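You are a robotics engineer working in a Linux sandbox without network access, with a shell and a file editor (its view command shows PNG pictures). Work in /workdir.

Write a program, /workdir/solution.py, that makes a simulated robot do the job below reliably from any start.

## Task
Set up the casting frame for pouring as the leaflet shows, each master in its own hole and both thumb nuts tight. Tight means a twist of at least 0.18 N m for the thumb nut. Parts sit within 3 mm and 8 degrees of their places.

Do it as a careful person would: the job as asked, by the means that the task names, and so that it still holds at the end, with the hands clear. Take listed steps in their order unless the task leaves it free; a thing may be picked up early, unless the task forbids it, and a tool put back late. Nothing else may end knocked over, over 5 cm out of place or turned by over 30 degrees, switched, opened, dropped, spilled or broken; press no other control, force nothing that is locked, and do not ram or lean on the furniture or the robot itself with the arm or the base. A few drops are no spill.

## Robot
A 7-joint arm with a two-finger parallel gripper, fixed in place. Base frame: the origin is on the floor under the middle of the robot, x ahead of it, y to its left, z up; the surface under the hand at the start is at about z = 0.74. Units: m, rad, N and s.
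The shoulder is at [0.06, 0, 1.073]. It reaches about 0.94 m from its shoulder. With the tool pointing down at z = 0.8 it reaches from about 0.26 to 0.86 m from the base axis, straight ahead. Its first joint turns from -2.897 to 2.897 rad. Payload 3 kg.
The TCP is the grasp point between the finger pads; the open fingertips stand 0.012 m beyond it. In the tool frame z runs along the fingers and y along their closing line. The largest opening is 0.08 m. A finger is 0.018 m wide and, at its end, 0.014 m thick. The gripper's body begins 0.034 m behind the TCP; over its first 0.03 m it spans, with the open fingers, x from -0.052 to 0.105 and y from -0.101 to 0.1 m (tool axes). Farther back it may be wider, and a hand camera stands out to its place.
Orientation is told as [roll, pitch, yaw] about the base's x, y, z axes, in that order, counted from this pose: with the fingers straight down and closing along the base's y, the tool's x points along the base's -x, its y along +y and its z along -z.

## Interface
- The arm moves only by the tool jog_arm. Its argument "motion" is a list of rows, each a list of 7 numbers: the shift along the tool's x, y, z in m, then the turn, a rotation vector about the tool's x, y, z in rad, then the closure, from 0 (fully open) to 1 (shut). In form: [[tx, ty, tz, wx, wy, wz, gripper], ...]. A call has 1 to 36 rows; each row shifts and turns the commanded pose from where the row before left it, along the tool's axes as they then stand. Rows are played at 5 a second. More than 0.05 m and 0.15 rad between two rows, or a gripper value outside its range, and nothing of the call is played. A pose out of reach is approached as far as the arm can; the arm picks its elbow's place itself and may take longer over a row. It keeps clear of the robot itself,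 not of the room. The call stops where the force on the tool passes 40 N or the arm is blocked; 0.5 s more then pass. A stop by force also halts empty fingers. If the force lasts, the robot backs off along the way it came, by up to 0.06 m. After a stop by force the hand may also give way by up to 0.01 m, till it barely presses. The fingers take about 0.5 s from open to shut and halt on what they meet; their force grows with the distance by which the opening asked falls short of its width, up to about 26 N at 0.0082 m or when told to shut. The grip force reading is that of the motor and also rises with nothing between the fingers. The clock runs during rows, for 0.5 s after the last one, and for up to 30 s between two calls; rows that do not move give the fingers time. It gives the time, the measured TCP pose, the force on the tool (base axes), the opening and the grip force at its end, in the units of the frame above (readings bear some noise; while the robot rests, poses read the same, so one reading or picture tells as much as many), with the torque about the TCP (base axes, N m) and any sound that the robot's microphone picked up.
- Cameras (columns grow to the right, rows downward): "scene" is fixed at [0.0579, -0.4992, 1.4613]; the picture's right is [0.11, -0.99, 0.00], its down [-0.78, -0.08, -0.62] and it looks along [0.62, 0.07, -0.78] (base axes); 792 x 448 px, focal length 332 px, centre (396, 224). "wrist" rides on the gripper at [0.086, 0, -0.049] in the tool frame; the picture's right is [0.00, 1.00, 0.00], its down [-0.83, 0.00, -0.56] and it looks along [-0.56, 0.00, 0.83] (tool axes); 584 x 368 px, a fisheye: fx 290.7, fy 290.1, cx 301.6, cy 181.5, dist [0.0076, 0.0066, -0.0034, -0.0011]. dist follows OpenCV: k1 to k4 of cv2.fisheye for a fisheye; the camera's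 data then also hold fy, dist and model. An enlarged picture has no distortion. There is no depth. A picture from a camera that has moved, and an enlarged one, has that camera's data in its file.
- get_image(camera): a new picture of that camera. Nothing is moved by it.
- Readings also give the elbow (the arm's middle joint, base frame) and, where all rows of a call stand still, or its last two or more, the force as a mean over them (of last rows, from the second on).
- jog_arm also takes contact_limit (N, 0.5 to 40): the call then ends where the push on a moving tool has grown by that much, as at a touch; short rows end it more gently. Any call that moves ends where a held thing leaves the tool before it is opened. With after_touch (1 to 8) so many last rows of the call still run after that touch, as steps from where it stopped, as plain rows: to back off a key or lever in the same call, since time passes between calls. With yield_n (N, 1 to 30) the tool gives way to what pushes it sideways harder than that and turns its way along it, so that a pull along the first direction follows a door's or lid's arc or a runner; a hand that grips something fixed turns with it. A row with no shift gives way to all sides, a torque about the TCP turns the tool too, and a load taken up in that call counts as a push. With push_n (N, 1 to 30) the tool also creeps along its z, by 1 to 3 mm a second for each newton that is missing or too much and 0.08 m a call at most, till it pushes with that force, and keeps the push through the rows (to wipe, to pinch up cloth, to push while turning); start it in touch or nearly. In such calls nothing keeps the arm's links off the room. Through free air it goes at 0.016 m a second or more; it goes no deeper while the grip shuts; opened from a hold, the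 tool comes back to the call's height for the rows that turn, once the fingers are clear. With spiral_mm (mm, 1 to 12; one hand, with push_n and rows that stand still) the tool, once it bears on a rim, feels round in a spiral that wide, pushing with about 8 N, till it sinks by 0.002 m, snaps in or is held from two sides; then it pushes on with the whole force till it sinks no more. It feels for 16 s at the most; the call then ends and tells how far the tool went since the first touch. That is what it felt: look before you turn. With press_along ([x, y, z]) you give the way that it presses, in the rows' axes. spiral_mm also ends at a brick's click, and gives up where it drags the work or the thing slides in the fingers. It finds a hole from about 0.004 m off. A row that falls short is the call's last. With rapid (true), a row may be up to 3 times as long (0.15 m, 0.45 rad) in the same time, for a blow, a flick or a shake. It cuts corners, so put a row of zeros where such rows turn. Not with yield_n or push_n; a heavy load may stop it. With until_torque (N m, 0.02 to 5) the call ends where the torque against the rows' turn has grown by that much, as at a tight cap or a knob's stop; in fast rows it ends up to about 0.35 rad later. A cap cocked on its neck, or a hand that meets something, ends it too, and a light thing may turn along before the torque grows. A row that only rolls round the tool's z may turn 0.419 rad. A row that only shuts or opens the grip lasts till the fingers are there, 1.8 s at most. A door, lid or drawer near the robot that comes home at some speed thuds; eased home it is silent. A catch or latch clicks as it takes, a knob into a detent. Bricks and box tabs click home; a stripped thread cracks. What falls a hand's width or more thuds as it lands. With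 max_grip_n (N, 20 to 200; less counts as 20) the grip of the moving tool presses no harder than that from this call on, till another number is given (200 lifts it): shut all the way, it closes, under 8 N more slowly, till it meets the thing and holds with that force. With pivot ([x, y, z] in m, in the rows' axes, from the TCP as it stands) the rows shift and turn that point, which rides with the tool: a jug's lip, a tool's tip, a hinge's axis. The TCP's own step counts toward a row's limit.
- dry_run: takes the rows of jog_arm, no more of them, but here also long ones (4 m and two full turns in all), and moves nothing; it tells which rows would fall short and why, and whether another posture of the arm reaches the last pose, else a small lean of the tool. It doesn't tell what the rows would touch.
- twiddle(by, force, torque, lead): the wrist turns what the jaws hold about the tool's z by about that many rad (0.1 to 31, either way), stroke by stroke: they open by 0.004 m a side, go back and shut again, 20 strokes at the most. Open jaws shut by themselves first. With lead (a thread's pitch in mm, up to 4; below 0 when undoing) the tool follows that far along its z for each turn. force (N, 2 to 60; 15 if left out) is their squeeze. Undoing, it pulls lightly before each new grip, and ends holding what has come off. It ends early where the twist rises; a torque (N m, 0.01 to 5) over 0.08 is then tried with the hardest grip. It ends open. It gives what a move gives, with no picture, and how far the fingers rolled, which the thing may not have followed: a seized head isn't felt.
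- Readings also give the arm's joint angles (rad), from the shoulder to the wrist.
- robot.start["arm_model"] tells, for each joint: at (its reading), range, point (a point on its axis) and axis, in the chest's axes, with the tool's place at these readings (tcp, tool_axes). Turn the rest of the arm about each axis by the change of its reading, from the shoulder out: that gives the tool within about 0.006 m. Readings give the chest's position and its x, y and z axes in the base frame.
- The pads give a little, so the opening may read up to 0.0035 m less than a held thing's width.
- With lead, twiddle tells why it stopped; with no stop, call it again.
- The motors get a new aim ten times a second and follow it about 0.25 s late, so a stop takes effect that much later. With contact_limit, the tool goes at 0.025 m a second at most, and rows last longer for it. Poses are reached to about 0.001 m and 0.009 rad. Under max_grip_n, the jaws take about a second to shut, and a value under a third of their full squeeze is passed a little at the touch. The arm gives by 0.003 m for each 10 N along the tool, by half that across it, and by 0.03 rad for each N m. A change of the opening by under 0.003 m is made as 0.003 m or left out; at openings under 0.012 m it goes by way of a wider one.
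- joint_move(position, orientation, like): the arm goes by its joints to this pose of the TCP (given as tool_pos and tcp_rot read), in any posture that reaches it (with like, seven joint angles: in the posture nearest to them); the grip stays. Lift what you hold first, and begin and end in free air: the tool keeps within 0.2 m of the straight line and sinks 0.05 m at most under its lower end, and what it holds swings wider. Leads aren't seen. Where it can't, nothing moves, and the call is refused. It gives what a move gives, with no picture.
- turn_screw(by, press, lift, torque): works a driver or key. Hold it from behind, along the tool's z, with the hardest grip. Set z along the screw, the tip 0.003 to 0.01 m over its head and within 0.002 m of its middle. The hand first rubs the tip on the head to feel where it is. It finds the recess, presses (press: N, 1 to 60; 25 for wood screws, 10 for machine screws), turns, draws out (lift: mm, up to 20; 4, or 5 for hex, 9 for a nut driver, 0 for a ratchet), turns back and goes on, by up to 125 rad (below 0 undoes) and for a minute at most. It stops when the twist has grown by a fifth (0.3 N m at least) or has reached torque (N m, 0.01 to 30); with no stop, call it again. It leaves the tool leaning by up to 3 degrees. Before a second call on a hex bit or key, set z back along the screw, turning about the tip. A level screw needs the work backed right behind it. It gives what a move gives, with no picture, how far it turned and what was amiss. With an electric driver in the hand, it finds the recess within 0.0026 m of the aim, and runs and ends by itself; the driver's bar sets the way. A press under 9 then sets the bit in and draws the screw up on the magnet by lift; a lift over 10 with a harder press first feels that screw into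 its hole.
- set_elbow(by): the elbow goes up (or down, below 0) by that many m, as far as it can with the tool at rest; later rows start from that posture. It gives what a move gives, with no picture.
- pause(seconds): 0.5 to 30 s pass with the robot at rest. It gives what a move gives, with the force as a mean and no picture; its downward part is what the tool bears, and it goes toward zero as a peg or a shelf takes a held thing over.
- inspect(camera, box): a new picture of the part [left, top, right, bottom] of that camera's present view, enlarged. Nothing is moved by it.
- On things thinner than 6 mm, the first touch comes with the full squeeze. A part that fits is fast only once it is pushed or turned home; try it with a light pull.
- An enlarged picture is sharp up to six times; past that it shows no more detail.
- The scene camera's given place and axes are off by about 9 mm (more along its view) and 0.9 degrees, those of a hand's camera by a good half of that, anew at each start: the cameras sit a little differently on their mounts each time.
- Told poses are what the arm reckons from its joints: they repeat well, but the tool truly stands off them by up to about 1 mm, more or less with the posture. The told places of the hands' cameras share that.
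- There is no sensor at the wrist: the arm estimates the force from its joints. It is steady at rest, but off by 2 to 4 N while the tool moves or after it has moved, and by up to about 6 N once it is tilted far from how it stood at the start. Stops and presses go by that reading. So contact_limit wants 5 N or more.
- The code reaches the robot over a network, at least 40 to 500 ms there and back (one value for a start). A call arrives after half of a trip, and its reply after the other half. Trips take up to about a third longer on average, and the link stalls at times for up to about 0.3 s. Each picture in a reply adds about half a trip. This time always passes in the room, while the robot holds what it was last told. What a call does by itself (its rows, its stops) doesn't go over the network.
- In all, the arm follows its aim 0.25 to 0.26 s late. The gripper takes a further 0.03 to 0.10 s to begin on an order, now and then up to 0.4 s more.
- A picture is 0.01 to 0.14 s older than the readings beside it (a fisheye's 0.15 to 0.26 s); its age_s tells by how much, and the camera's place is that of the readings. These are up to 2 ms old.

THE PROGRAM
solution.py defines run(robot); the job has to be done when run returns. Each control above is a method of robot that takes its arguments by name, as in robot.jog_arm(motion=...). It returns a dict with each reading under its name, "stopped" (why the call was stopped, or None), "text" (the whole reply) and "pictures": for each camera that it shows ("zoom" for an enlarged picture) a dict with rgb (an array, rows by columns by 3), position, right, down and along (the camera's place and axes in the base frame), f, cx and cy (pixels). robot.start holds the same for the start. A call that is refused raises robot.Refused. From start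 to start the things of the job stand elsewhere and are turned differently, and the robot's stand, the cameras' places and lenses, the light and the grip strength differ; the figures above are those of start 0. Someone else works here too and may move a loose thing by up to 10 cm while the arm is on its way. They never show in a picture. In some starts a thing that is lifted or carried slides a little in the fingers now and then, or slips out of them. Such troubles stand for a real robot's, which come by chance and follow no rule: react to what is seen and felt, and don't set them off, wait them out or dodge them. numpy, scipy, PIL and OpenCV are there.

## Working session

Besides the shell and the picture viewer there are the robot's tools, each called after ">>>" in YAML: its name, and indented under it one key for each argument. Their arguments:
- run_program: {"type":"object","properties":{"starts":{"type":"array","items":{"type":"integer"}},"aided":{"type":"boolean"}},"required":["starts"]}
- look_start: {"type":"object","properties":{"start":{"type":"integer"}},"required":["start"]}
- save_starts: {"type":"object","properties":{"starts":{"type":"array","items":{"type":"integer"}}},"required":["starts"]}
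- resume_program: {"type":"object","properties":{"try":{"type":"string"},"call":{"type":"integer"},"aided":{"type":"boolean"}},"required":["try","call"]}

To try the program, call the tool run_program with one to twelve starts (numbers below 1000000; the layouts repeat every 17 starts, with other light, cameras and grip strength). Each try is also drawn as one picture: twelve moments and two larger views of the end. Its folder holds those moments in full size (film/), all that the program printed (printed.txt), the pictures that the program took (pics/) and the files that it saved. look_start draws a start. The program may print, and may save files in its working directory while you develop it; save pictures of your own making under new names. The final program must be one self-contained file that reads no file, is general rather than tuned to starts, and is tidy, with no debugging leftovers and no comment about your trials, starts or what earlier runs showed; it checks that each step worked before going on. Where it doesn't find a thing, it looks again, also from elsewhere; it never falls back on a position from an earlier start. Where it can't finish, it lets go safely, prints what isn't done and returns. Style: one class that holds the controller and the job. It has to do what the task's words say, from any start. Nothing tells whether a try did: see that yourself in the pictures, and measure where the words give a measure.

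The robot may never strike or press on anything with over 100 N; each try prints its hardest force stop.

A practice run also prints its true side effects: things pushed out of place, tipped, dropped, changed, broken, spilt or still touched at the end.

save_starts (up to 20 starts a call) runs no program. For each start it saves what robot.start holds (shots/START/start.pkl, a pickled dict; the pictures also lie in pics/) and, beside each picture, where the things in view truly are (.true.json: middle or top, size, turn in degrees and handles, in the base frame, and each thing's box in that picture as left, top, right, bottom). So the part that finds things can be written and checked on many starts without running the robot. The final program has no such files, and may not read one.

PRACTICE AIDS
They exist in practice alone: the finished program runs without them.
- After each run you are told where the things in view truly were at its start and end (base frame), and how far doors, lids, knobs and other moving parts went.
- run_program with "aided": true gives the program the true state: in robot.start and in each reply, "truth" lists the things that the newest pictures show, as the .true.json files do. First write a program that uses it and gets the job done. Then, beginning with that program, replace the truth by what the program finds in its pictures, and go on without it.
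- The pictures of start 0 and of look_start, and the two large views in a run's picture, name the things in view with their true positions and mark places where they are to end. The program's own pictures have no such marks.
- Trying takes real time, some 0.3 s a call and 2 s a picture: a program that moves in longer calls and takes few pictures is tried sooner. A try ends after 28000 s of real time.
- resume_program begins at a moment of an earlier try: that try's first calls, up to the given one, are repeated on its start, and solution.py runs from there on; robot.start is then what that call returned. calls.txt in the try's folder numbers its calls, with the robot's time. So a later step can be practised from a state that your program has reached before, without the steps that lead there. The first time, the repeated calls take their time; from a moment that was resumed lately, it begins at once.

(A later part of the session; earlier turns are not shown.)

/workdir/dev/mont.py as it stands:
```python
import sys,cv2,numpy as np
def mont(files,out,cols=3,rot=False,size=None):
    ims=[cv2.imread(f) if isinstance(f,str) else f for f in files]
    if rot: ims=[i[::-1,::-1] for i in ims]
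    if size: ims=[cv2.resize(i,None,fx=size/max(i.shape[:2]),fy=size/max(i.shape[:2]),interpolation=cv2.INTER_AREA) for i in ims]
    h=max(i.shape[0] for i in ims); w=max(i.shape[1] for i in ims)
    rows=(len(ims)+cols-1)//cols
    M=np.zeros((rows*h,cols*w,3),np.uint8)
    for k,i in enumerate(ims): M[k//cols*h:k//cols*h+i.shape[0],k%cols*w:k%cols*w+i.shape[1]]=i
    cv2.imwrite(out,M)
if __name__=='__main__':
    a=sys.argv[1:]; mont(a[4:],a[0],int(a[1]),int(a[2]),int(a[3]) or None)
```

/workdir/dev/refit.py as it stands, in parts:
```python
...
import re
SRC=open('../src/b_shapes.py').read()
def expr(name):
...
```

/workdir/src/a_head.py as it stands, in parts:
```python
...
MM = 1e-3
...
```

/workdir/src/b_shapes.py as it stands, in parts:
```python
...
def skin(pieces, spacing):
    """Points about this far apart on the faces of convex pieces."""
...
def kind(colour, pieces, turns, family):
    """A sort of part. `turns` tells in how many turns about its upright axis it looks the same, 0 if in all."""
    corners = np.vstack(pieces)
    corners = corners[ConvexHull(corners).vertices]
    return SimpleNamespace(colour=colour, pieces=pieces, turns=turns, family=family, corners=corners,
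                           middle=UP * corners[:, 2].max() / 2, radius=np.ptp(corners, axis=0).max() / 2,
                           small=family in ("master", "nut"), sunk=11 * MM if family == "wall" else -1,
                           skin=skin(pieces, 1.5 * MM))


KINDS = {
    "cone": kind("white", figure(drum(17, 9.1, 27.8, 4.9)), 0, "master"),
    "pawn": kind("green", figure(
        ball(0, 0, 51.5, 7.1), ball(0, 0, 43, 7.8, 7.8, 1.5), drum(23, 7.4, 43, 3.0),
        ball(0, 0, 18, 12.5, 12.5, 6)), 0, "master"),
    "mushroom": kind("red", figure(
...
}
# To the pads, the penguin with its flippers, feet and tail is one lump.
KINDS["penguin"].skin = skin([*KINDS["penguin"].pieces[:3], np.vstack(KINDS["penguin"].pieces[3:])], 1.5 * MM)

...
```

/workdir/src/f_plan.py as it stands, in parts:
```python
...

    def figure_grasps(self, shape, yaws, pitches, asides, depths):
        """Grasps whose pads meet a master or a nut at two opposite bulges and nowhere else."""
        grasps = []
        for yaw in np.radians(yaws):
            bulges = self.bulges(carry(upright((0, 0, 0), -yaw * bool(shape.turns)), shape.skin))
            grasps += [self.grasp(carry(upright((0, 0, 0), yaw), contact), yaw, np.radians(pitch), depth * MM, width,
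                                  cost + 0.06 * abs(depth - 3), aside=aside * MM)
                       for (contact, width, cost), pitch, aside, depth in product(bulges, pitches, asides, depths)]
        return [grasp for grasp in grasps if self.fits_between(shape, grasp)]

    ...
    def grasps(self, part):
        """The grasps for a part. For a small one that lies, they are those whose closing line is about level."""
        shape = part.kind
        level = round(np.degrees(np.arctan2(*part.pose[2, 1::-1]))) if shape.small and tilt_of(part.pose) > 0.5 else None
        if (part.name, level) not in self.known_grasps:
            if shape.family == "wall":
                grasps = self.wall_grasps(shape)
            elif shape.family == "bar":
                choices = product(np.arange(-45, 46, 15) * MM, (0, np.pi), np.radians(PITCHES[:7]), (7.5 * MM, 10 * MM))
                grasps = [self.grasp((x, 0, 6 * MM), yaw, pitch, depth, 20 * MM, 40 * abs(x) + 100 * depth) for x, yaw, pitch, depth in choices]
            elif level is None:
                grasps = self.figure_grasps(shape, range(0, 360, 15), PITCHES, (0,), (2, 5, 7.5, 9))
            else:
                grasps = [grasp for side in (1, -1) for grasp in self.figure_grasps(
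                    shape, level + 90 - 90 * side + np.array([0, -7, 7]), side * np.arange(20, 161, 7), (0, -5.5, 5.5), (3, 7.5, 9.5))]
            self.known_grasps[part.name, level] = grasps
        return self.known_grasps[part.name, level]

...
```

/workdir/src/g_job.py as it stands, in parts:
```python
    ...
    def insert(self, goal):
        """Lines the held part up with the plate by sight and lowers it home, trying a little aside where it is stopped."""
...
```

```bash
cd /workdir && cat dev/harness.py dev/off.py dev/ed.py dev/t15.py dev/t22.py; nproc; ls runs
```

```text
import pickle, time, sys, traceback, functools
LOG = open('log.txt', 'w'); DEPTH = [0]; COUNT = [0]; T0 = time.time()
np.set_printoptions(precision=1, suppress=True, linewidth=200)
def ps(T): return 'None' if T is None else '[%.1f %.1f %.1f y%.1f t%.1f]' % (*(T[:3, 3] * 1e3), np.degrees(yaw_of(T)), np.degrees(tilt_of(T)))
def log(s, *a): print('%6.1f #%d' % (s.reading.get('time_s', 0), s.robot.n), ' ' * DEPTH[0], *a, file=LOG, flush=True)
def state(s): return dict(mount=s.mount, gains=s.gains, table=s.table, plate=s.plate, leaflet=s.leaflet, offset=s.offset.copy(), closure=s.closure, in_hand=s.in_hand,
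    held=None if s.held is None else [p is s.held for p in s.parts].index(True), parts=[{k: v for k, v in vars(p).items() if k != 'kind'} for p in s.parts], n=s.robot.n,
    gripped=s.gripped, contact=s.contact, plate_drawn=s.plate_drawn, unsure=s.unsure, tight=s.tight, reviewed=s.reviewed)
class Proxy:
    def __init__(self, r): self.r = r; self.n = 0; self.start = r.start; self.Refused = r.Refused; self.truth = {}
    def __getattr__(self, k):
        def f(**kw):
            self.n += 1; out = getattr(self.r, k)(**kw); self.truth = out.get('truth', self.truth)
            if out.get('stopped') or k in ('twiddle', 'set_elbow', 'joint_move') or out.get('sound') or 'sound' in out.get('text', ''):
                print('%6.1f #%d' % (out.get('time_s', 0), self.n), '      !', k, (out.get('stopped') or '')[:60], ' '.join(l for l in out['text'].split('\n') if l.split(':')[0] in ('fingers rolled', 'force', 'wrist_torque', 'width') or 'sound' in l or 'heard' in l or (k == 'joint_move' and 'joint' in l)), file=LOG, flush=True)
            return out
        return f
class Dev(FrameSetter):
    def snap(self, *a):
        v = super().snap(*a); COUNT[0] += 1; f = sys._getframe(1); tag = f.f_code.co_name
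        while tag in ('look_from', 'close_ups', 'wrapped', '<listcomp>'): f = f.f_back; tag = f.f_code.co_name
        d = dict(vars(v)); d['maps'] = {}; d['rgb'] = cv2.imencode('.png', v.rgb)[1]; d['state'] = state(self); d['truth'] = self.robot.truth
        pickle.dump(d, open(f'v_{COUNT[0]:03d}_{tag.replace("_", "")}.pkl', 'wb')); v.id = COUNT[0]; return v
def wrap_method(name, show):
    base = getattr(FrameSetter, name)
    def wrapped(s, *a, **k):
        if name in ('advance', 'empty_hand', 'plan_placing', 'tighten_nuts', 'review'): pickle.dump({**state(s), 'bare': s.bare, 'raised': s.raised}, open(f'state_{s.robot.n:04d}_{name}.pkl', 'wb'))
        if name in ('tighten_nuts', 'review', 'stand_clear'): log(s, '=====', name)
        if name == 'advance': log(s, '=====', a[0].name, 'move', a[0].moves, [p is a[0] for p in s.parts].index(True), 'real %.0f' % (time.time() - T0))
        try: r = base(s, *a, **k)
        except Setback as e:
            if not getattr(e, 'seen', 0): log(s, 'SETBACK in', name, e); e.seen = 1
            raise
        t = show(s, r, *a, **k)
        if t is not None: log(s, name, t)
        return r
    setattr(Dev, name, wrapped)
def rel(s, p):
    if p.pose is None: return 'None'
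    return ps(inverse(s.nearest_twin(p.kind, s.plate @ p.place, p.pose)) @ p.pose)
def grasp_text(g): return 'at %s pitch %.0f w %.1f' % (g.tool[:3, 3] * 1e3, np.degrees(np.arccos(min(1, -g.tool[2, 2]))), g.width * 1e3)
def hand_text(s): return '%s %s' % (s.in_hand[:3, 3] * 1e3, np.degrees(turn_of(FINGERS_DOWN @ s.in_hand)))
def truth_text(s, p):
    c = carry(p.pose, p.kind.middle); T = [t for t in s.robot.truth or [] if p.name in t['name'].replace('locating', '')]
    if not T: return ''
    t = min(T, key=lambda t: norm(np.array(t['centre']) - c))
    return ' TRUE d%s tilt %s vs %.0f' % ((np.array(t['centre']) - c) @ s.tool()[:3, :3] * 1e3, t['tilt'], np.degrees(tilt_of(p.pose)))
def nut_truth(s): return ' TRUE ' + str([(t['name'][:5], t['foot_top_z'][0], t['tilt'], t['yaw']) for t in s.robot.truth or [] if t['name'] in ('thumb nut', 'clamp bar', 'casting plate')])
def final_truth(s): return ' '.join('%s %s' % (p.name, rel(s, p)) for p in s.parts if p.done and p.step > 1)
caller = lambda: sys._getframe(3).f_code.co_name
SHOW = dict(
    advance=lambda *a: None, tighten_nuts=lambda *a: None, review=lambda s, r: [p.name for p in s.parts if not p.done and p.step < s.reviewed + 1], stand_clear=lambda s, r: final_truth(s), empty_hand=lambda s, r, *a: '', rake=lambda s, r, t, p, o: '%s pull %s force %s' % (ps(t @ FINGERS_DOWN), p * 1e3, s.reading['force']),
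    calibrate=lambda s, r, v: '%s n%d mount %s %s plate %s' % (r, len(v), s.mount[:3, 3] * 1e3, turn_of(s.mount) * 1e3, ps(s.plate)),
    spot_parts=lambda s, r, v: 'leaflet %s missing %s' % (ps(s.leaflet), [p.name for p in s.parts if p.pose is None]),
    fit_anew=lambda s, r, sh, v, *a: None if caller() == 'spot_parts' else 'v%d %s %.2f' % (v[0].id, ps(r[0]), r[1]),
    fit=lambda s, r, sh, v, c, st, *a, **k: 'v%d %.2f moved %s' % (v[0].id, r[1], ps(inverse(st) @ r[0])) if caller() in ('pick', 'measure_held', 'track_plate', 'review', 'sight_nut') else None,
    fit_plate=lambda s, r, v, st, *a: 'v%d %.2f moved %s' % (v[0].id, r[1], ps(inverse(st) @ r[0])) if caller() == 'track_plate' else None,
    is_home=lambda s, r, p: '%s %s' % (r, rel(s, p)) if norm((s.plate @ p.place - p.pose)[:3, 3]) < .05 else None,
    plan_placing=lambda s, r, *a: r and '%s goal %s' % (grasp_text(r[0]), ps(r[1])), plan_parking=lambda s, r, p, *a: '%s %s' % (p.name, r and '%s goal %s' % (grasp_text(r[0]), ps(r[1]))),
    pick=lambda s, r, p, g: 'width %.1f force %s %s' % (s.reading['width'] * 1e3, s.reading['force'], hand_text(s)),
    measure_held=lambda s, r: hand_text(s) + truth_text(s, s.held),
    lower=lambda s, r, g, *a: '%s miss %s' % (r, (s.tool() - g)[:3, 3] * 1e3),
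    insert=lambda s, r, g: rel(s, s.held), set_down=lambda s, r, g: '', turn_nut=lambda s, r, p, by: '%.1f %s tool %s' % (by, r, ps(inverse(p.pose) @ s.tool() @ FINGERS_DOWN)), sight_nut=lambda s, r, p: rel(s, p) + nut_truth(s), change_posture=lambda s, r, g: '',
    travel=lambda s, r, g: None if norm((s.tool() - g)[:3, 3]) < .003 else 'miss %s %s' % ((s.tool() - g)[:3, 3] * 1e3, s.reading['joint angles']),
    rise=lambda s, r, b: None if s.held is None else '%.1f' % (b * 1e3))
for name, show in SHOW.items():
    if hasattr(FrameSetter, name): wrap_method(name, show)
def restore(s, d):
    for k, v in d.items():
        if k not in ('parts', 'held', 'n'): setattr(s, k, v)
    for p, q in zip(s.parts, d['parts']): vars(p).update(q)
    s.held = None if d['held'] is None else s.parts[d['held']]
def run(robot):
    pickle.dump(dict(robot.start), open('start.pkl', 'wb'))
    s = Dev(Proxy(robot))
    try: main(s)
    except Exception: traceback.print_exc(file=LOG); LOG.flush(); raise
    pickle.dump({**state(s), 'bare': s.bare, 'raised': s.raised}, open('state_end.pkl', 'wb')); log(s, 'END real %.0f' % (time.time() - T0))
def main(s): s.work()
MOST_SETBACKS, MOST_MOVES = 7, 9
import os; os.environ['OPENBLAS_NUM_THREADS']='1'
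import glob,pickle,time,sys
exec(compile(''.join(open(f).read() for f in sorted(glob.glob('/workdir/src/*.py'))),'core','exec'),globals())
np.set_printoptions(precision=2,suppress=True,linewidth=180)
def V(run,tag):
    out=[]
    for f in sorted(glob.glob(f'/workdir/runs/{run}/v_*_{tag}.pkl')):
        d=pickle.load(open(f,'rb')); d['rgb']=cv2.imdecode(d['rgb'],1); d['maps']={}; d['file']=f; out.append(SimpleNamespace(**d))
    return out
def S(run):
    class R: start=pickle.load(open(f'/workdir/runs/{run}/start.pkl','rb'))
    s=FrameSetter(R); s.balance(V(run,'survey')); s.truth=pickle.load(open(f'/workdir/runs/{run}/truth.pkl','rb')); return s
def tpose(t): return upright((*t['centre'][:2],t['foot_top_z'][0]),np.radians(t['yaw']))
def cal(run):
    s=S(run); s.plate=tpose([t for t in s.truth if 'plate' in t['name']][0]); s.true_plate=s.plate; s.ok=s.calibrate(V(run,'plate')); return s
def kindname(t):
    n=t['name']; return 'cone' if 'cone' in n else n.replace(' master','')
def draw(s,v,shape,T,col=(0,255,255),im=None):
    im=np.ascontiguousarray(v.rgb[...,::-1]) if im is None else im
    for q in s.outline(v,shape.pieces if hasattr(shape,'pieces') else shape,T)[2]: cv2.circle(im,tuple(map(int,np.round(q*4))),3,col,-1,shift=2)
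    return im
from mont import mont
def restore(s,d):
    for k,v in d.items():
        if k not in('parts','held','n'): setattr(s,k,v)
    for p,q in zip(s.parts,d['parts']): vars(p).update(q)
    s.held=None if d['held'] is None else s.parts[d['held']]
def L(run,n):
    """setter in the state of picture n, and that view"""
    class R: start=pickle.load(open(f'/workdir/runs/{run}/start.pkl','rb'))
    f=glob.glob(f'/workdir/runs/{run}/v_{n:03d}_*.pkl')[0]; d=pickle.load(open(f,'rb')); d['rgb']=cv2.imdecode(d['rgb'],1); d['maps']={}; d['id']=n; d['tag']=f.split('_')[-1][:-4]
    s=FrameSetter(R); restore(s,d['state']); return s,SimpleNamespace(**d)
def ST(run,name):
    class R: start=pickle.load(open(f'/workdir/runs/{run}/start.pkl','rb'))
    s=FrameSetter(R); restore(s,pickle.load(open(sorted(glob.glob(f'/workdir/runs/{run}/state_{name}*.pkl'))[0],'rb'))); return s
def ps(T): return 'None' if T is None else '[%.1f %.1f %.1f y%.1f t%.1f]' % (*(T[:3, 3] * 1e3), np.degrees(yaw_of(T)), np.degrees(tilt_of(T)))
import re
def sub(f, a, b, n=1):
    p='/workdir/src/'+f; t=open(p).read()
    assert t.count(a)>=1, (f,a)
    assert n==0 or t.count(a)==n, (f,a,t.count(a))
    open(p,'w').write(t.replace(a,b))
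def method(f, name, text):
    """replace a whole method (with its decorator) by text"""
    p='/workdir/src/'+f; t=open(p).read()
    m=re.search(r'(    @staticmethod\n)?    def %s\(.*?(?=\n\n    (?:def |@|# ----)|\n\n\ndef |\n?\Z)'%name, t, re.S)
    assert m,(f,name)
    new=t[:m.start()]+text.strip('\n')+t[m.end():]
    if not text.strip(): new=t[:m.start()].rstrip('\n')+t[m.end():]
    open(p,'w').write(new)
from off import *
import json
def load(k):
    class R: start=pickle.load(open(f'../shots/{k}/start.pkl','rb'))
    s=FrameSetter(R); T={}
    for f in glob.glob(f'../shots/{k}/pics/*.true.json'):
        d=json.load(open(f)); d=d if isinstance(d,list) else d.get('things',d)
        for t in d: T[(t['name'],tuple(t['centre']))]=t
    T=list(T.values()); s.plate=tpose([t for t in T if 'plate' in t['name']][0])
    for p in s.parts:
        t=[t for t in T if kindname(t)==p.name][0]; T.remove(t); p.pose=tpose(t)
        if t['tilt']>5: p.pose=upright((*t['centre'][:2],.7525),k)@pose(turn=(1.5,0,0))@pose(-p.kind.middle)
    s.raised=np.zeros(GRID.shape[:2],bool); s.bare=(np.abs(carry(inverse(s.plate),GRID)[...,:2])>[.125,.075]).any(-1)&(np.abs(wrap(np.arctan2(GRID[...,1],GRID[...,0]-.06)-polar(s.plate[:3,3])[0]))<.8); s.bare=np.uint8(s.bare)
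    return s
G={}
for k in map(int,sys.argv[1:]):
    s=load(k); s.known_grasps=G; out=[]; t0=time.time()
    for p in s.parts:
        if os.environ.get('ONLY') and os.environ['ONLY'] not in p.name: p.pose=s.plate@p.place; continue
        txt=p.name[:5]
        for i in range(5):
            c=s.grasp_costs(p); r=s.plan_placing(p,c); direct=r is not None
            if not direct and p.kind.small: r=s.plan_parking(p,s.grasps(p),c)
            if not direct and p.kind.family=='bar':
                r=s.plan_raking(p)
                if r:
                    x=carry(inverse(p.pose),r[0][:3,3])[0]; txt+=' R%.0f/%.0f/%.0f'%(x*1e3,np.degrees(np.arccos(-r[0][2,2])),norm(r[1])*1e3); x-=np.clip(x,-.044,.044); sd=np.sign(r[1]@p.pose[:3,1]); d=norm(r[1])-.005
                    p.pose=p.pose@upright((0,sd*d/(1+(x/.065)**2),0),sd*d*x/(x*x+.065**2)); continue
            if r is None: txt+=' FAIL'; p.pose=s.plate@p.place; break
            g,goal=r
            tool=goal@g.tool; h=s.hindrance(tool[None],np.array([g.width+RELEASE]),s.relief(goal[:3,3],p))[0]
            txt+=' %s%.0f/%.0f/%.0f%s'%('' if direct else 'P',g.tool[2 if p.kind.family in('master','nut') else 0,3]*1e3,np.degrees(np.arccos(min(1,-g.tool[2,2]))),g.width*1e3,'*'*int(2*h)); p.pose=goal
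            if direct: break
        out.append(txt)
    print(k,'%.0fs'%(time.time()-t0),' | '.join(out))
print({k:len(v) for k,v in G.items()})
# survey offline: t22.py run[:first picture] ...
from off import *
ims=[]; TAG=os.environ.get("TAG","survey")
for a in sys.argv[1:]:
    run,_,n0=a.partition(':'); fs=sorted(glob.glob(f'../runs/{run}/v_*_{TAG}.pkl')); ids=[int(f.split('_')[-2]) for f in fs]; ids=[i for i in ids if i>=int(n0 or 0)][:10]
    s,_=L(run,ids[-1]); vs=[L(run,i)[1] for i in ids]; s.held=None; s.balance(vs); t0=time.time(); before=s.plate
    if os.environ.get('MOVE'): s.move_plate(shifted(before,[.05,-.06,0])@upright((0,0,0),.2))
    s.follow_plate(vs); print(a,'plate',ps(inverse(before)@s.plate)); s.spot_parts(vs)
    T={(t['name'],tuple(t['centre'])):t for v in vs for t in v.truth or []}.values(); out=[]
    for p in s.parts:
        if p.done: continue
        if p.pose is None: out.append(p.name+' MISSING'); continue
        c=carry(p.pose,p.kind.middle); ts=[t for t in T if kindname(t)==p.name]
        if ts:
            t=min(ts,key=lambda t:norm(t['centre']-c)); d=norm(t['centre']-c)*1e3; dt=abs(np.degrees(tilt_of(p.pose))-t['tilt'])
            if d>4 or dt>8: out.append('%s off %.0f tilt %.0f'%(p.name,d,dt))
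    print('  %.0fs'%(time.time()-t0),out)
    im=np.dstack([s.raised*255,s.bare*110,s.in_workspace(GRID)*70]).astype(np.uint8)[90:435,150:380]; ims.append(cv2.resize(im.transpose(1,0,2)[::-1,::-1],None,fx=2,fy=2,interpolation=0))
mont(ims,'../m.png',3,False,None)
2
002_start1
003_start0
004_start0
005_start0
006_start1
006_start13
006_start18
006_start2
006_start3
006_start4
006_start5
006_start7
006_start8
007_start0
008_start12
009_start0
010_start0
011_start24
011_start36
012_start1
012_start16
012_start2
012_start4
012_start7
012_start8
013_start0
013_start3
015_start0
015_start3
016_start0
016_start1
016_start2
016_start3
```

```bash
cd /workdir && mkdir -p bak/c7_0 && cp src/*.py bak/c7_0/ && cat dev/t32.py && cd dev && python3 t32.py penguin cat 2>&1 | head -70
```

```text
from off import *
s=ST('016_start0','00*_advance')
for name in sys.argv[1:]:
  sh=KINDS[name]; print(name)
  for yaw in range(0,180,15):
    B=s.bulges(carry(upright((0,0,0),-np.radians(yaw)),sh.skin)); print('  ',yaw,' '.join('z%.0f w%.0f c%.1f |'%(b[0][2]*1e3,b[1]*1e3,b[2]) for b in B))
penguin
   0 z11 w20 c0.4 | z8 w20 c0.5 | z44 w20 c6.5 | z18 w26 c3.7 |
   15 z18 w26 c0.9 | z11 w20 c0.5 | z8 w20 c0.5 | z45 w19 c6.8 |
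   30 z19 w25 c1.9 | z11 w20 c0.4 | z8 w20 c0.5 |
   45 z43 w17 c1.6 | z21 w23 c1.7 | z11 w20 c0.4 | z8 w20 c0.4 | z15 w22 c6.8 |
   60 z11 w20 c0.7 | z8 w20 c0.7 | z18 w21 c5.3 |
   75 z25 w30 c2.1 | z14 w20 c0.7 | z11 w20 c0.6 | z8 w20 c0.5 | z17 w20 c5.2 |
   90 z25 w30 c0.7 | z15 w20 c0.6 | z13 w20 c0.4 | z10 w20 c0.4 |
   105 z26 w29 c2.1 | z14 w20 c0.6 | z11 w20 c0.5 | z8 w20 c0.6 |
   120 z13 w20 c0.6 | z10 w20 c0.5 | z17 w21 c5.3 |
   135 z20 w23 c1.5 | z11 w20 c0.5 | z8 w20 c0.6 | z15 w21 c6.9 |
   150 z11 w20 c0.5 | z8 w20 c0.6 | z19 w25 c5.0 |
   165 z18 w26 c1.0 | z11 w20 c0.7 | z8 w20 c0.6 | z44 w19 c6.7 |
cat
   0 z47 w12 c1.1 | z28 w21 c0.6 | z25 w21 c1.5 | z18 w23 c1.1 | z11 w20 c0.4 | z8 w20 c0.5 |
   15 z47 w12 c1.6 | z25 w22 c1.4 | z19 w23 c1.0 | z13 w20 c0.5 | z10 w20 c0.5 |
   30 z46 w12 c1.3 | z26 w21 c1.4 | z13 w20 c0.5 | z10 w20 c0.4 | z21 w23 c5.8 |
   45 z47 w13 c1.3 | z13 w20 c0.4 | z10 w20 c0.4 | z26 w20 c5.0 | z22 w24 c5.6 | z18 w23 c4.8 |
   60 z47 w13 c1.3 | z27 w19 c1.1 | z21 w24 c2.2 | z18 w23 c1.1 | z11 w20 c0.7 | z8 w20 c0.7 |
   75 z47 w13 c1.6 | z38 w13 c2.2 | z26 w18 c0.9 | z20 w23 c1.3 | z18 w23 c1.3 | z11 w20 c0.6 | z8 w20 c0.5 | z23 w21 c6.1 | z15 w22 c5.9 |
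   90 z47 w14 c0.9 | z43 w13 c0.9 | z37 w13 c1.0 | z27 w18 c0.5 | z17 w24 c1.3 | z11 w20 c0.4 | z8 w20 c0.5 | z23 w22 c5.9 | z15 w23 c5.7 |
   105 z47 w13 c1.4 | z38 w13 c1.2 | z28 w18 c0.9 | z18 w23 c1.4 | z11 w20 c0.5 | z8 w20 c0.6 | z22 w22 c5.4 | z15 w22 c5.0 |
   120 z46 w13 c1.3 | z26 w19 c1.2 | z18 w25 c1.9 | z11 w20 c0.5 | z8 w20 c0.5 | z15 w24 c6.0 |
   135 z47 w13 c1.3 | z28 w20 c1.9 | z18 w26 c0.8 | z11 w20 c0.5 | z8 w20 c0.6 | z25 w20 c5.2 | z15 w24 c5.6 |
   150 z47 w12 c1.5 | z26 w21 c1.4 | z18 w26 c1.9 | z11 w20 c0.5 | z8 w20 c0.6 | z15 w24 c5.9 |
   165 z47 w12 c1.3 | z26 w21 c1.1 | z11 w20 c0.7 | z8 w20 c0.6 | z18 w24 c5.2 |
```

```bash
cd /workdir && python3 - <<'E'
import sys; sys.path.insert(0,'/workdir/dev'); from ed import *
sub('b_shapes.py','''                           skin=skin(pieces, 1.5 * MM))''','''                           skin=skin(pieces, 1.5 * MM), highest_grip=52 * MM)''')
sub('b_shapes.py','''# To the pads, the penguin with its flippers, feet and tail is one lump.
''','''# To the pads, the penguin with its flippers, feet and tail is one lump that tapers from the flippers up.
KINDS["penguin"].highest_grip = 32 * MM
''')
sub('f_plan.py','''    def figure_grasps(self, shape, yaws, pitches, asides, depths):''','''    def figure_grasps(self, shape, yaws, pitches, asides, depths, worst):''')
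sub('f_plan.py','''in product(bulges, pitches, asides, depths)]''','''in product(bulges, pitches, asides, depths)
                       if cost < worst and contact[2] < shape.highest_grip]''')
sub('f_plan.py','''PITCHES, (0,), (2, 5, 7.5, 9))''','''PITCHES, (0,), (2, 5, 7.5, 9), 3)''')
sub('f_plan.py','''(0, -5.5, 5.5), (3, 7.5, 9.5))]''','''(0, -5.5, 5.5), (3, 7.5, 9.5), 9)]''')
E
cd dev; (python3 t15.py 0 1 2 3 4 5 6 7 8 > /tmp/a.txt 2>&1 &  python3 t15.py 9 10 11 12 13 14 15 16 > /tmp/b.txt 2>&1; wait); cat /tmp/a.txt /tmp/b.txt
```

```text
0 10s cone 20/0/20 | mushr 44/0/26 | pengu P26/24/26 27/0/26 | pawn 56/0/14 | cone 23/12/20* | rabbi 44/12/11 | owl 43/0/27 | cat 54/0/13 | long  -9/0/6 | long  9/0/6 | short -18/0/6** | short -18/0/6** | clamp 0/0/20 | thumb 17/0/30 | thumb 17/0/30
1 12s cone 21/12/20 | mushr P42/90/26** 43/0/26 | pengu P22/45/26 27/0/26 | pawn 56/0/14 | cone 23/12/20* | rabbi 44/12/11 | owl 43/0/27 | cat 54/0/13 | long  -9/0/6 | long  9/0/6 | short -18/0/6** | short -18/0/6** | clamp 0/0/20 | thumb 17/0/30 | thumb 17/0/30
2 18s cone 22/0/20 | mushr 46/0/26 | pengu 27/12/26 | pawn 56/0/14 | cone 24/24/20 | rabbi P32/12/16 33/24/16 | owl 43/0/27 | cat 54/0/12 | long  9/0/6 | long  -9/0/6 | short -19/12/6 | short -19/12/6 | clamp R0/35/55 -2/12/20 | thumb 14/0/30 | thumb P17/0/30 P17/0/30 P17/0/30 P17/0/30 P17/0/30
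3 8s cone 20/0/20 | mushr 46/12/26 | pengu 27/0/26 | pawn 56/0/14 | cone 23/12/20* | rabbi 33/24/16 | owl 43/0/27 | cat 54/12/12 | long  -9/0/6 | long  9/0/6 | short -18/0/6** | short -18/0/6** | clamp 0/0/20 | thumb 17/0/30 | thumb 17/0/30
4 9s cone 22/0/20 | mushr 45/35/26 | pengu 27/0/26 | pawn 56/0/14 | cone 23/12/20* | rabbi P32/0/16 33/24/16 | owl 43/0/27 | cat P52/45/13 54/0/12 | long  9/0/6 | long  -9/0/6 | short -18/0/6** | short -18/0/6** | clamp R0/12/55 0/0/20 | thumb 17/0/30 | thumb 17/0/30
5 9s cone 20/0/20 | mushr 43/0/26 | pengu 27/0/26 | pawn 56/0/14 | cone 23/12/20* | rabbi 24/12/20 | owl 43/0/27 | cat 54/0/12 | long  -9/0/6 | long  9/0/6 | short -19/12/6 | short -18/0/6** | clamp 0/0/20 | thumb 17/0/30 | thumb P17/12/30 17/0/30
6 7s cone 22/0/20 | mushr 44/0/26 | pengu 27/0/26 | pawn 56/0/14 | cone 24/24/20 | rabbi 24/12/20 | owl 43/0/27 | cat 54/0/13 | long  -9/0/6 | long  9/0/6 | short -18/0/6** | short -18/0/6** | clamp -47/12/20 | thumb 17/0/30 | thumb 17/0/30
7 12s cone 22/0/20 | mushr P42/118/26** 44/27/26 | pengu 27/0/26 | pawn 56/0/14 | cone 22/24/20 | rabbi 33/24/16 | owl 43/0/27 | cat 54/0/13 | long  -9/0/6 | long  -9/0/6 | short -18/0/6** | short -18/0/6** | clamp R-15/35/55 -17/12/20 | thumb 17/0/30 | thumb 17/0/30
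8 11s cone 21/12/20 | mushr 43/0/26 | pengu 27/0/26 | pawn 56/0/14 | cone 23/12/20* | rabbi P32/41/16 44/12/11 | owl 54/35/19** | cat 54/0/12 | long  -9/0/6 | long  9/0/6 | short -27/0/6 | short -27/0/6 | clamp 0/0/20 | thumb P17/12/30 17/0/30 | thumb 17/0/30
{('cone', None): 2592, ('mushroom', None): 2048, ('penguin', None): 540, ('pawn', None): 1816, ('rabbit', None): 844, ('owl', None): 806, ('cat', None): 1270, ('long wall', None): 1424, ('short wall', None): 1424, ('clamp bar', None): 196, ('thumb nut', None): 1728, ('mushroom', 90): 3478, ('mushroom', 97): 3686, ('rabbit', 90): 3786}
9 11s cone 22/0/20 | mushr 43/0/26 | pengu P30/12/30 27/0/26 | pawn 56/0/14 | cone 23/12/20* | rabbi 44/12/11 | owl 55/35/21 | cat 54/0/12 | long  -9/0/6 | long  -9/0/6 | short -18/0/6** | short -18/0/6** | clamp 0/0/20 | thumb 17/0/30 | thumb 17/0/30
10 8s cone 22/0/20 | mushr 43/0/26 | pengu 27/0/26 | pawn 56/0/14 | cone 23/12/20* | rabbi 24/12/20 | owl 43/0/27 | cat 54/12/12 | long  -9/0/6 | long  9/0/6 | short -19/12/6 | short -18/0/6** | clamp 2/12/20 | thumb 17/0/30 | thumb 17/0/30
11 8s cone 22/0/20 | mushr 43/0/26 | pengu 27/0/26 | pawn 56/12/14 | cone 23/12/20* | rabbi 24/12/20 | owl 43/0/27 | cat 54/0/12 | long  -9/0/6 | long  9/0/6 | short -18/0/6** | short -18/0/6** | clamp 0/0/20 | thumb 17/0/30 | thumb 17/0/30
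12 8s cone 22/0/20 | mushr 43/0/26 | pengu 27/0/26 | pawn 56/0/14 | cone 23/12/20* | rabbi 33/24/16 | owl 43/0/27 | cat 54/0/12 | long  -9/0/6 | long  9/0/6 | short -18/0/6** | short -18/0/6** | clamp -32/12/20 | thumb 17/0/30 | thumb 17/0/30
13 8s cone 20/0/20 | mushr 43/0/26 | pengu 27/0/26 | pawn 56/0/14 | cone 23/12/20* | rabbi 42/24/11 | owl 43/0/27 | cat 56/0/12 | long  9/0/6 | long  -9/0/6 | short -18/0/6** | short -18/0/6** | clamp R-45/24/55 0/0/20 | thumb 14/0/30 | thumb 17/0/30
14 8s cone 20/0/20 | mushr 44/0/26 | pengu 30/0/23 | pawn 56/0/14 | cone 23/12/20* | rabbi 24/12/20 | owl 43/0/27 | cat 54/0/12 | long  -9/0/6 | long  9/0/6 | short -18/0/6** | short -18/0/6** | clamp R0/24/55 0/0/20 | thumb 17/0/30 | thumb 17/0/30
15 8s cone 22/0/20 | mushr 44/12/26 | pengu 27/0/26 | pawn 56/0/14 | cone 23/12/20* | rabbi 44/12/11 | owl 43/0/27 | cat 54/0/12 | long  9/0/6 | long  -9/0/6 | short -18/0/6** | short -18/0/6** | clamp 0/0/20 | thumb 17/0/30 | thumb 17/0/30
16 9s cone 22/0/20 | mushr 43/0/26 | pengu P29/35/30 27/0/26 | pawn 56/0/14 | cone 23/12/20* | rabbi 42/12/11 | owl 43/0/27 | cat 54/12/12 | long  -9/0/6 | long  9/0/6 | short -18/0/6** | short -18/0/6** | clamp 0/0/20 | thumb 17/0/30 | thumb 17/0/30
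{('cone', None): 2592, ('mushroom', None): 2048, ('penguin', None): 540, ('pawn', None): 1816, ('rabbit', None): 844, ('owl', None): 806, ('cat', None): 1270, ('long wall', None): 1424, ('short wall', None): 1424, ('clamp bar', None): 196, ('thumb nut', None): 1728}
```

```bash
cd /workdir && grep -n "tighten_nuts" runs/016_start0/log.txt | head; awk '/===== tighten_nuts/{f=1} f' runs/016_start0/log.txt | cut -c1-260 | grep -v "fit v\|lower\|travel" | head -90
```

```text
1024:2046.4 #1505  ===== tighten_nuts
1149:2949.1 #1729  SETBACK in tighten_nuts the thumb nuts do not get tight
2046.4 #1505  ===== tighten_nuts
2051.8 #1509  sight_nut [-1.1 -3.0 8.2 y-0.0 t0.2] TRUE [('casti', 0.74, 0, -88.0), ('clamp', 0.821, 0, -88.0), ('thumb', 0.84, 0, 8.0), ('thumb', 0.84, 0, 63.0)]
2056.8 #1514  sight_nut [-1.0 -3.1 8.0 y-0.0 t0.3] TRUE [('casti', 0.74, 0, -88.0), ('clamp', 0.821, 0, -88.0), ('thumb', 0.84, 0, 8.0), ('thumb', 0.84, 0, 63.0)]
2110.0 #1516       ! twiddle  force: [-0.9, -0.1, -1.3] wrist_torque: [0.28, -0.06, -0.1] width: 0.0455 fingers rolled: 12.008
2111.2 #1517  turn_nut 12.0 False tool [0.8 0.2 13.2 y38.2 t0.8]
2111.2 #1518  sight_nut [-1.2 -3.7 5.6 y-0.0 t0.5] TRUE [('casti', 0.74, 0, -88.0), ('clamp', 0.821, 0, -88.0), ('thumb', 0.84, 0, 8.0), ('thumb', 0.838, 0, 96.0)]
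2153.8 #1520       ! twiddle  force: [-0.1, -0.3, -0.3] wrist_torque: [0.42, -0.06, -0.07] width: 0.0455 fingers rolled: 12.008
2155.1 #1521  turn_nut 12.0 False tool [0.4 0.7 12.9 y-109.2 t0.4]
2155.1 #1522  sight_nut [-0.6 -2.3 3.2 y0.0 t0.3] TRUE [('casti', 0.74, 0, -88.0), ('clamp', 0.821, 0, -88.0), ('thumb', 0.84, 0, 8.0), ('thumb', 0.836, 0, 128.0)]
2204.5 #1524       ! twiddle  force: [0.1, -0.7, -0.8] wrist_torque: [0.3, -0.04, -0.2] width: 0.0455 fingers rolled: 9.913
2205.7 #1525  turn_nut 9.9 False tool [-1.0 -0.9 14.9 y42.1 t1.3]
2205.7 #1526  sight_nut [-2.7 -3.4 1.1 y-0.0 t0.3] TRUE [('casti', 0.74, 0, -87.0), ('clamp', 0.821, 0, -87.0), ('thumb', 0.84, 0, 9.0), ('thumb', 0.834, 0, -80.0)]
2212.1 #1531  sight_nut [-0.7 3.8 8.0 y0.0 t0.3] TRUE [('casti', 0.74, 0, -87.0), ('clamp', 0.821, 0, -87.0), ('thumb', 0.84, 0, 9.0), ('thumb', 0.834, 0, -80.0)]
2217.3 #1536  sight_nut [-0.5 3.7 7.8 y0.0 t0.6] TRUE [('casti', 0.74, 0, -87.0), ('clamp', 0.821, 0, -87.0), ('thumb', 0.84, 0, 9.0), ('thumb', 0.834, 0, -80.0)]
2268.0 #1538       ! twiddle  force: [-0.5, 0.4, -0.7] wrist_torque: [0.21, -0.06, -0.16] width: 0.0451 fingers rolled: 12.008
2268.8 #1539  turn_nut 12.0 False tool [0.2 -0.4 14.7 y18.0 t0.3]
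2268.8 #1540  sight_nut [-0.8 3.1 5.2 y0.0 t0.2] TRUE [('casti', 0.74, 0, -88.0), ('clamp', 0.821, 0, -88.0), ('thumb', 0.838, 0, 40.0), ('thumb', 0.834, 0, -80.0)]
2311.3 #1542       ! twiddle  force: [0.2, 0.2, -0.2] wrist_torque: [0.12, 0.14, 0.04] width: 0.0451 fingers rolled: 12.008
2312.6 #1543  turn_nut 12.0 False tool [0.6 0.8 13.6 y-129.4 t0.5]
2312.6 #1544  sight_nut [0.2 4.2 3.1 y-0.0 t0.2] TRUE [('casti', 0.74, 0, -88.0), ('clamp', 0.821, 0, -88.0), ('thumb', 0.835, 0, 72.0), ('thumb', 0.834, 0, -80.0)]
2353.2 #1546       ! twiddle  force: [0.3, -0.2, 0.3] wrist_torque: [0.25, 0.01, -0.12] width: 0.0451 fingers rolled: 9.547
2354.0 #1547  turn_nut 9.6 False tool [-0.6 -0.5 13.7 y-137.5 t0.5]
2354.0 #1548  sight_nut [0.4 4.3 1.3 y-0.0 t0.3] TRUE [('casti', 0.74, 0, -88.0), ('clamp', 0.821, 0, -88.0), ('thumb', 0.834, 0, -116.0), ('thumb', 0.834, 0, -80.0)]
2362.6 #1553  sight_nut [-2.9 -2.3 1.3 y-0.0 t0.4] TRUE [('casti', 0.74, 0, -88.0), ('clamp', 0.821, 0, -88.0), ('thumb', 0.834, 0, -116.0), ('thumb', 0.834, 0, -80.0)]
2384.6 #1558       ! twiddle  force: [-0.1, -0.7, 0.3] wrist_torque: [0.24, -0.1, -0.14] width: 0.0453 fingers rolled: 3.002
2385.8 #1559  turn_nut 3.0 False tool [0.9 0.2 15.3 y-46.3 t0.7]
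2390.7 #1563  sight_nut [-1.4 4.0 1.2 y0.0 t0.1] TRUE [('casti', 0.74, 0, -88.0), ('clamp', 0.821, 0, -88.0), ('thumb', 0.834, 0, -116.0), ('thumb', 0.833, 0, 110.0)]
2411.8 #1568       ! twiddle  force: [0.7, -0.5, -0.1] wrist_torque: [0.17, 0.0, -0.16] width: 0.0449 fingers rolled: 3.002
2413.1 #1569  turn_nut 3.0 False tool [0.5 0.2 15.7 y-65.7 t0.6]
2418.8 #1573  sight_nut [-3.2 -2.3 1.1 y-0.0 t0.5] TRUE [('casti', 0.74, 0, -88.0), ('clamp', 0.821, 0, -88.0), ('thumb', 0.833, 0, 70.0), ('thumb', 0.833, 0, 110.0)]
2450.9 #1578       ! twiddle  force: [0.6, 0.4, -0.4] wrist_torque: [0.29, 0.2, -0.03] width: 0.0442 fingers rolled: 3.002
2452.1 #1579  turn_nut 3.0 False tool [0.8 -0.1 17.2 y-44.2 t0.7]
2457.0 #1583  sight_nut [-1.7 4.4 0.6 y0.0 t0.5] TRUE [('casti', 0.74, 0, -88.0), ('clamp', 0.821, 0, -88.0), ('thumb', 0.833, 0, 70.0), ('thumb', 0.833, 0, 37.0)]
2478.6 #1588       ! twiddle  force: [-0.9, 0.7, -0.3] wrist_torque: [0.13, 0.05, -0.22] width: 0.046 fingers rolled: 3.002
2479.4 #1589  turn_nut 3.0 False tool [0.5 0.5 16.4 y-66.5 t0.5]
2485.1 #1593  sight_nut [-3.2 -2.3 0.7 y-0.0 t0.5] TRUE [('casti', 0.74, 0, -88.0), ('clamp', 0.821, 0, -88.0), ('thumb', 0.833, 0, -25.0), ('thumb', 0.833, 0, 37.0)]
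2509.6 #1598       ! twiddle  force: [1.6, 0.4, -0.6] wrist_torque: [0.07, 0.21, -0.15] width: 0.0462 fingers rolled: 3.002
2510.3 #1599  turn_nut 3.0 False tool [1.2 -0.2 16.2 y-45.4 t0.5]
2515.0 #1603  sight_nut [-1.8 4.6 0.3 y0.0 t0.4] TRUE [('casti', 0.74, 0, -88.0), ('clamp', 0.821, 0, -88.0), ('thumb', 0.833, 0, -25.0), ('thumb', 0.833, 0, 37.0)]
2539.6 #1608       ! twiddle  force: [-0.4, 0.7, 0.2] wrist_torque: [0.01, -0.11, -0.14] width: 0.0447 fingers rolled: 3.002
2540.8 #1609  turn_nut 3.0 False tool [1.0 -0.3 16.1 y-65.7 t0.7]
2546.7 #1613  sight_nut [-3.1 -2.1 0.7 y-0.0 t0.4] TRUE [('casti', 0.74, 0, -88.0), ('clamp', 0.821, 0, -88.0), ('thumb', 0.833, 0, -33.0), ('thumb', 0.833, 0, 37.0)]
2578.2 #1618       ! twiddle  force: [-0.6, 0.3, -0.8] wrist_torque: [0.0, 0.1, -0.23] width: 0.0462 fingers rolled: 3.002
2579.0 #1619  turn_nut 3.0 False tool [0.2 0.3 16.1 y-44.6 t0.5]
2583.7 #1623  sight_nut [-1.9 4.2 0.3 y0.0 t0.5] TRUE [('casti', 0.74, 0, -88.0), ('clamp', 0.821, 0, -88.0), ('thumb', 0.833, 0, -33.0), ('thumb', 0.833, 0, 37.0)]
2614.0 #1628       ! twiddle  force: [-0.1, 0.3, -0.3] wrist_torque: [0.25, -0.02, -0.18] width: 0.0447 fingers rolled: 3.002
2615.3 #1629  turn_nut 3.0 False tool [1.1 -1.1 16.4 y-65.1 t0.8]
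2621.0 #1633  sight_nut [-3.1 -2.1 0.7 y-0.0 t0.4] TRUE [('casti', 0.74, 0, -88.0), ('clamp', 0.821, 0, -88.0), ('thumb', 0.833, 0, -36.0), ('thumb', 0.833, 0, 37.0)]
2643.8 #1638       ! twiddle  force: [-0.3, 0.2, -0.5] wrist_torque: [0.22, -0.05, -0.09] width: 0.0453 fingers rolled: 3.002
2645.1 #1639  turn_nut 3.0 False tool [0.7 0.2 15.6 y-45.7 t0.5]
2649.7 #1643  sight_nut [-2.3 4.6 0.4 y0.0 t0.4] TRUE [('casti', 0.74, 0, -88.0), ('clamp', 0.821, 0, -88.0), ('thumb', 0.833, 0, -36.0), ('thumb', 0.833, 0, 37.0)]
2684.3 #1648       ! twiddle the twist at the wrist rose to the torque asked for force: [0.5, 0.1, -0.6] wrist_torque: [0.12, 0.1, -0.06] width: 0.0458 fingers rolled: 1.204
2685.6 #1649  turn_nut 3.0 True tool [1.1 -1.3 16.2 y-85.9 t0.3]
2691.9 #1653  sight_nut [-3.3 -2.4 1.0 y-0.0 t0.4] TRUE [('casti', 0.74, 0, -88.0), ('clamp', 0.821, 0, -88.0), ('thumb', 0.833, 0, -41.0), ('thumb', 0.833, 0, 37.0)]
2714.9 #1658       ! twiddle  force: [-0.9, -0.3, -0.5] wrist_torque: [0.15, 0.03, -0.07] width: 0.0453 fingers rolled: 3.002
2715.7 #1659  turn_nut 3.0 False tool [0.6 -0.0 16.5 y-46.1 t0.4]
2720.6 #1663  sight_nut [-2.5 3.9 0.4 y0.0 t0.4] TRUE [('casti', 0.74, 0, -88.0), ('clamp', 0.821, 0, -88.0), ('thumb', 0.833, 0, -41.0), ('thumb', 0.833, 0, 37.0)]
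2750.9 #1668       ! twiddle  force: [-0.5, 0.7, -0.9] wrist_torque: [0.05, 0.0, -0.18] width: 0.0453 fingers rolled: 3.002
2751.7 #1669  turn_nut 3.0 False tool [0.5 0.0 17.1 y-65.9 t0.7]
2757.4 #1673  sight_nut [-3.2 -2.4 0.6 y-0.0 t0.5] TRUE [('casti', 0.74, 0, -88.0), ('clamp', 0.821, 0, -88.0), ('thumb', 0.833, 0, -42.0), ('thumb', 0.833, 0, 37.0)]
2780.6 #1678       ! twiddle  force: [-0.1, 0.3, -0.5] wrist_torque: [0.04, 0.06, -0.01] width: 0.0462 fingers rolled: 3.002
2781.3 #1679  turn_nut 3.0 False tool [1.1 -0.4 15.1 y-45.8 t0.6]
2786.2 #1683  sight_nut [-2.7 3.9 0.6 y0.0 t0.4] TRUE [('casti', 0.74, 0, -88.0), ('clamp', 0.821, 0, -88.0), ('thumb', 0.833, 0, -42.0), ('thumb', 0.833, 0, 37.0)]
2809.8 #1688       ! twiddle  force: [0.0, 0.5, -0.7] wrist_torque: [0.1, -0.01, 0.07] width: 0.0453 fingers rolled: 3.002
2810.5 #1689  turn_nut 3.0 False tool [0.6 0.2 15.8 y-66.2 t0.4]
2816.2 #1693  sight_nut [-3.2 -2.7 0.6 y-0.0 t0.4] TRUE [('casti', 0.74, 0, -88.0), ('clamp', 0.821, 0, -88.0), ('thumb', 0.833, 0, -43.0), ('thumb', 0.833, 0, 37.0)]
2839.5 #1698       ! twiddle  force: [-0.7, 0.3, -0.3] wrist_torque: [0.15, 0.13, -0.06] width: 0.0462 fingers rolled: 3.002
2840.3 #1699  turn_nut 3.0 False tool [0.5 0.4 15.5 y-46.0 t0.3]
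2845.2 #1703  sight_nut [-3.0 3.8 0.5 y0.0 t0.5] TRUE [('casti', 0.74, 0, -88.0), ('clamp', 0.821, 0, -88.0), ('thumb', 0.833, 0, -43.0), ('thumb', 0.833, 0, 37.0)]
2874.6 #1708       ! twiddle  force: [-0.3, 0.5, -1.8] wrist_torque: [0.16, 0.19, -0.11] width: 0.0453 fingers rolled: 3.002
2875.4 #1709  turn_nut 3.0 False tool [0.3 -0.2 17.1 y-65.3 t0.9]
2881.1 #1713  sight_nut [-2.8 -3.0 0.8 y-0.0 t0.5] TRUE [('casti', 0.74, 0, -88.0), ('clamp', 0.821, 0, -88.0), ('thumb', 0.833, 0, -43.0), ('thumb', 0.833, 0, 37.0)]
2905.1 #1718       ! twiddle  force: [-0.1, 0.7, -0.9] wrist_torque: [0.14, 0.12, -0.04] width: 0.0462 fingers rolled: 3.002
2905.8 #1719  turn_nut 3.0 False tool [1.2 0.2 15.4 y-45.7 t0.8]
2910.7 #1723  sight_nut [-3.2 3.9 0.4 y0.0 t0.4] TRUE [('casti', 0.74, 0, -88.0), ('clamp', 0.821, 0, -88.0), ('thumb', 0.833, 0, -43.0), ('thumb', 0.833, 0, 37.0)]
2948.3 #1728       ! twiddle  force: [-0.8, 0.4, -0.9] wrist_torque: [0.02, 0.04, -0.04] width: 0.0462 fingers rolled: 3.002
2949.1 #1729  turn_nut 3.0 False tool [1.1 -0.5 16.8 y-5.6 t0.4]
2949.1 #1729  SETBACK in tighten_nuts the thumb nuts do not get tight
2949.1 #1729  ===== stand_clear
2951.6 #1731  empty_hand 
2953.6 #1732  stand_clear long wall [-0.4 2.0 0.2 y0.0 t2.1] long wall [-0.4 1.6 0.9 y0.1 t1.2] short wall [-0.1 2.4 -0.2 y0.1 t1.5] short wall [0.2 -1.5 0.3 y-0.1 t1.0] clamp bar [0.4 0.2 0.1 y0.1 t0.5] thumb nut [-2.8 -3.0 0.8 y-0.0 t0.5] thumb nut [-3.2 3.9
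2953.6 #1732  END real 3576
```

```bash
cd /workdir && ls runs/016_start0 | grep -v "^v_\|^state" ; tail -30 runs/016_start0/printed.txt; grep -n "twiddle" runs/016_start0/calls.txt | head -50 | cut -c1-200
```

```text
calls.txt
film
film.png
log.txt
pics
printed.txt
solution.py
start.pkl
Trying again: the penguin does not sit in the fingers as it should.
Trying again: the thumb nut does not go home.
Trying again: the thumb nut does not go home.
Trying again: the thumb nut does not go home.
Trying again: the thumb nut does not go home.
Trying again: the thumb nut does not go home.
Trying again: the thumb nuts do not get tight.
Stopped, since there were too many setbacks. Not done: tightening the nuts.
1516:1516 2110.0 s twiddle
1520:1520 2153.8 s twiddle
1524:1524 2204.5 s twiddle
1538:1538 2268.0 s twiddle
1542:1542 2311.3 s twiddle
1546:1546 2353.2 s twiddle
1558:1558 2384.6 s twiddle
1568:1568 2411.8 s twiddle
1578:1578 2450.9 s twiddle
1588:1588 2478.6 s twiddle
1598:1598 2509.6 s twiddle
1608:1608 2539.6 s twiddle
1618:1618 2578.2 s twiddle
1628:1628 2614.0 s twiddle
1638:1638 2643.8 s twiddle
1648:1648 2684.3 s twiddle
1658:1658 2714.9 s twiddle
1668:1668 2750.9 s twiddle
1678:1678 2780.6 s twiddle
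1688:1688 2809.8 s twiddle
1698:1698 2839.5 s twiddle
1708:1708 2874.6 s twiddle
1718:1718 2905.1 s twiddle
1728:1728 2948.3 s twiddle
```

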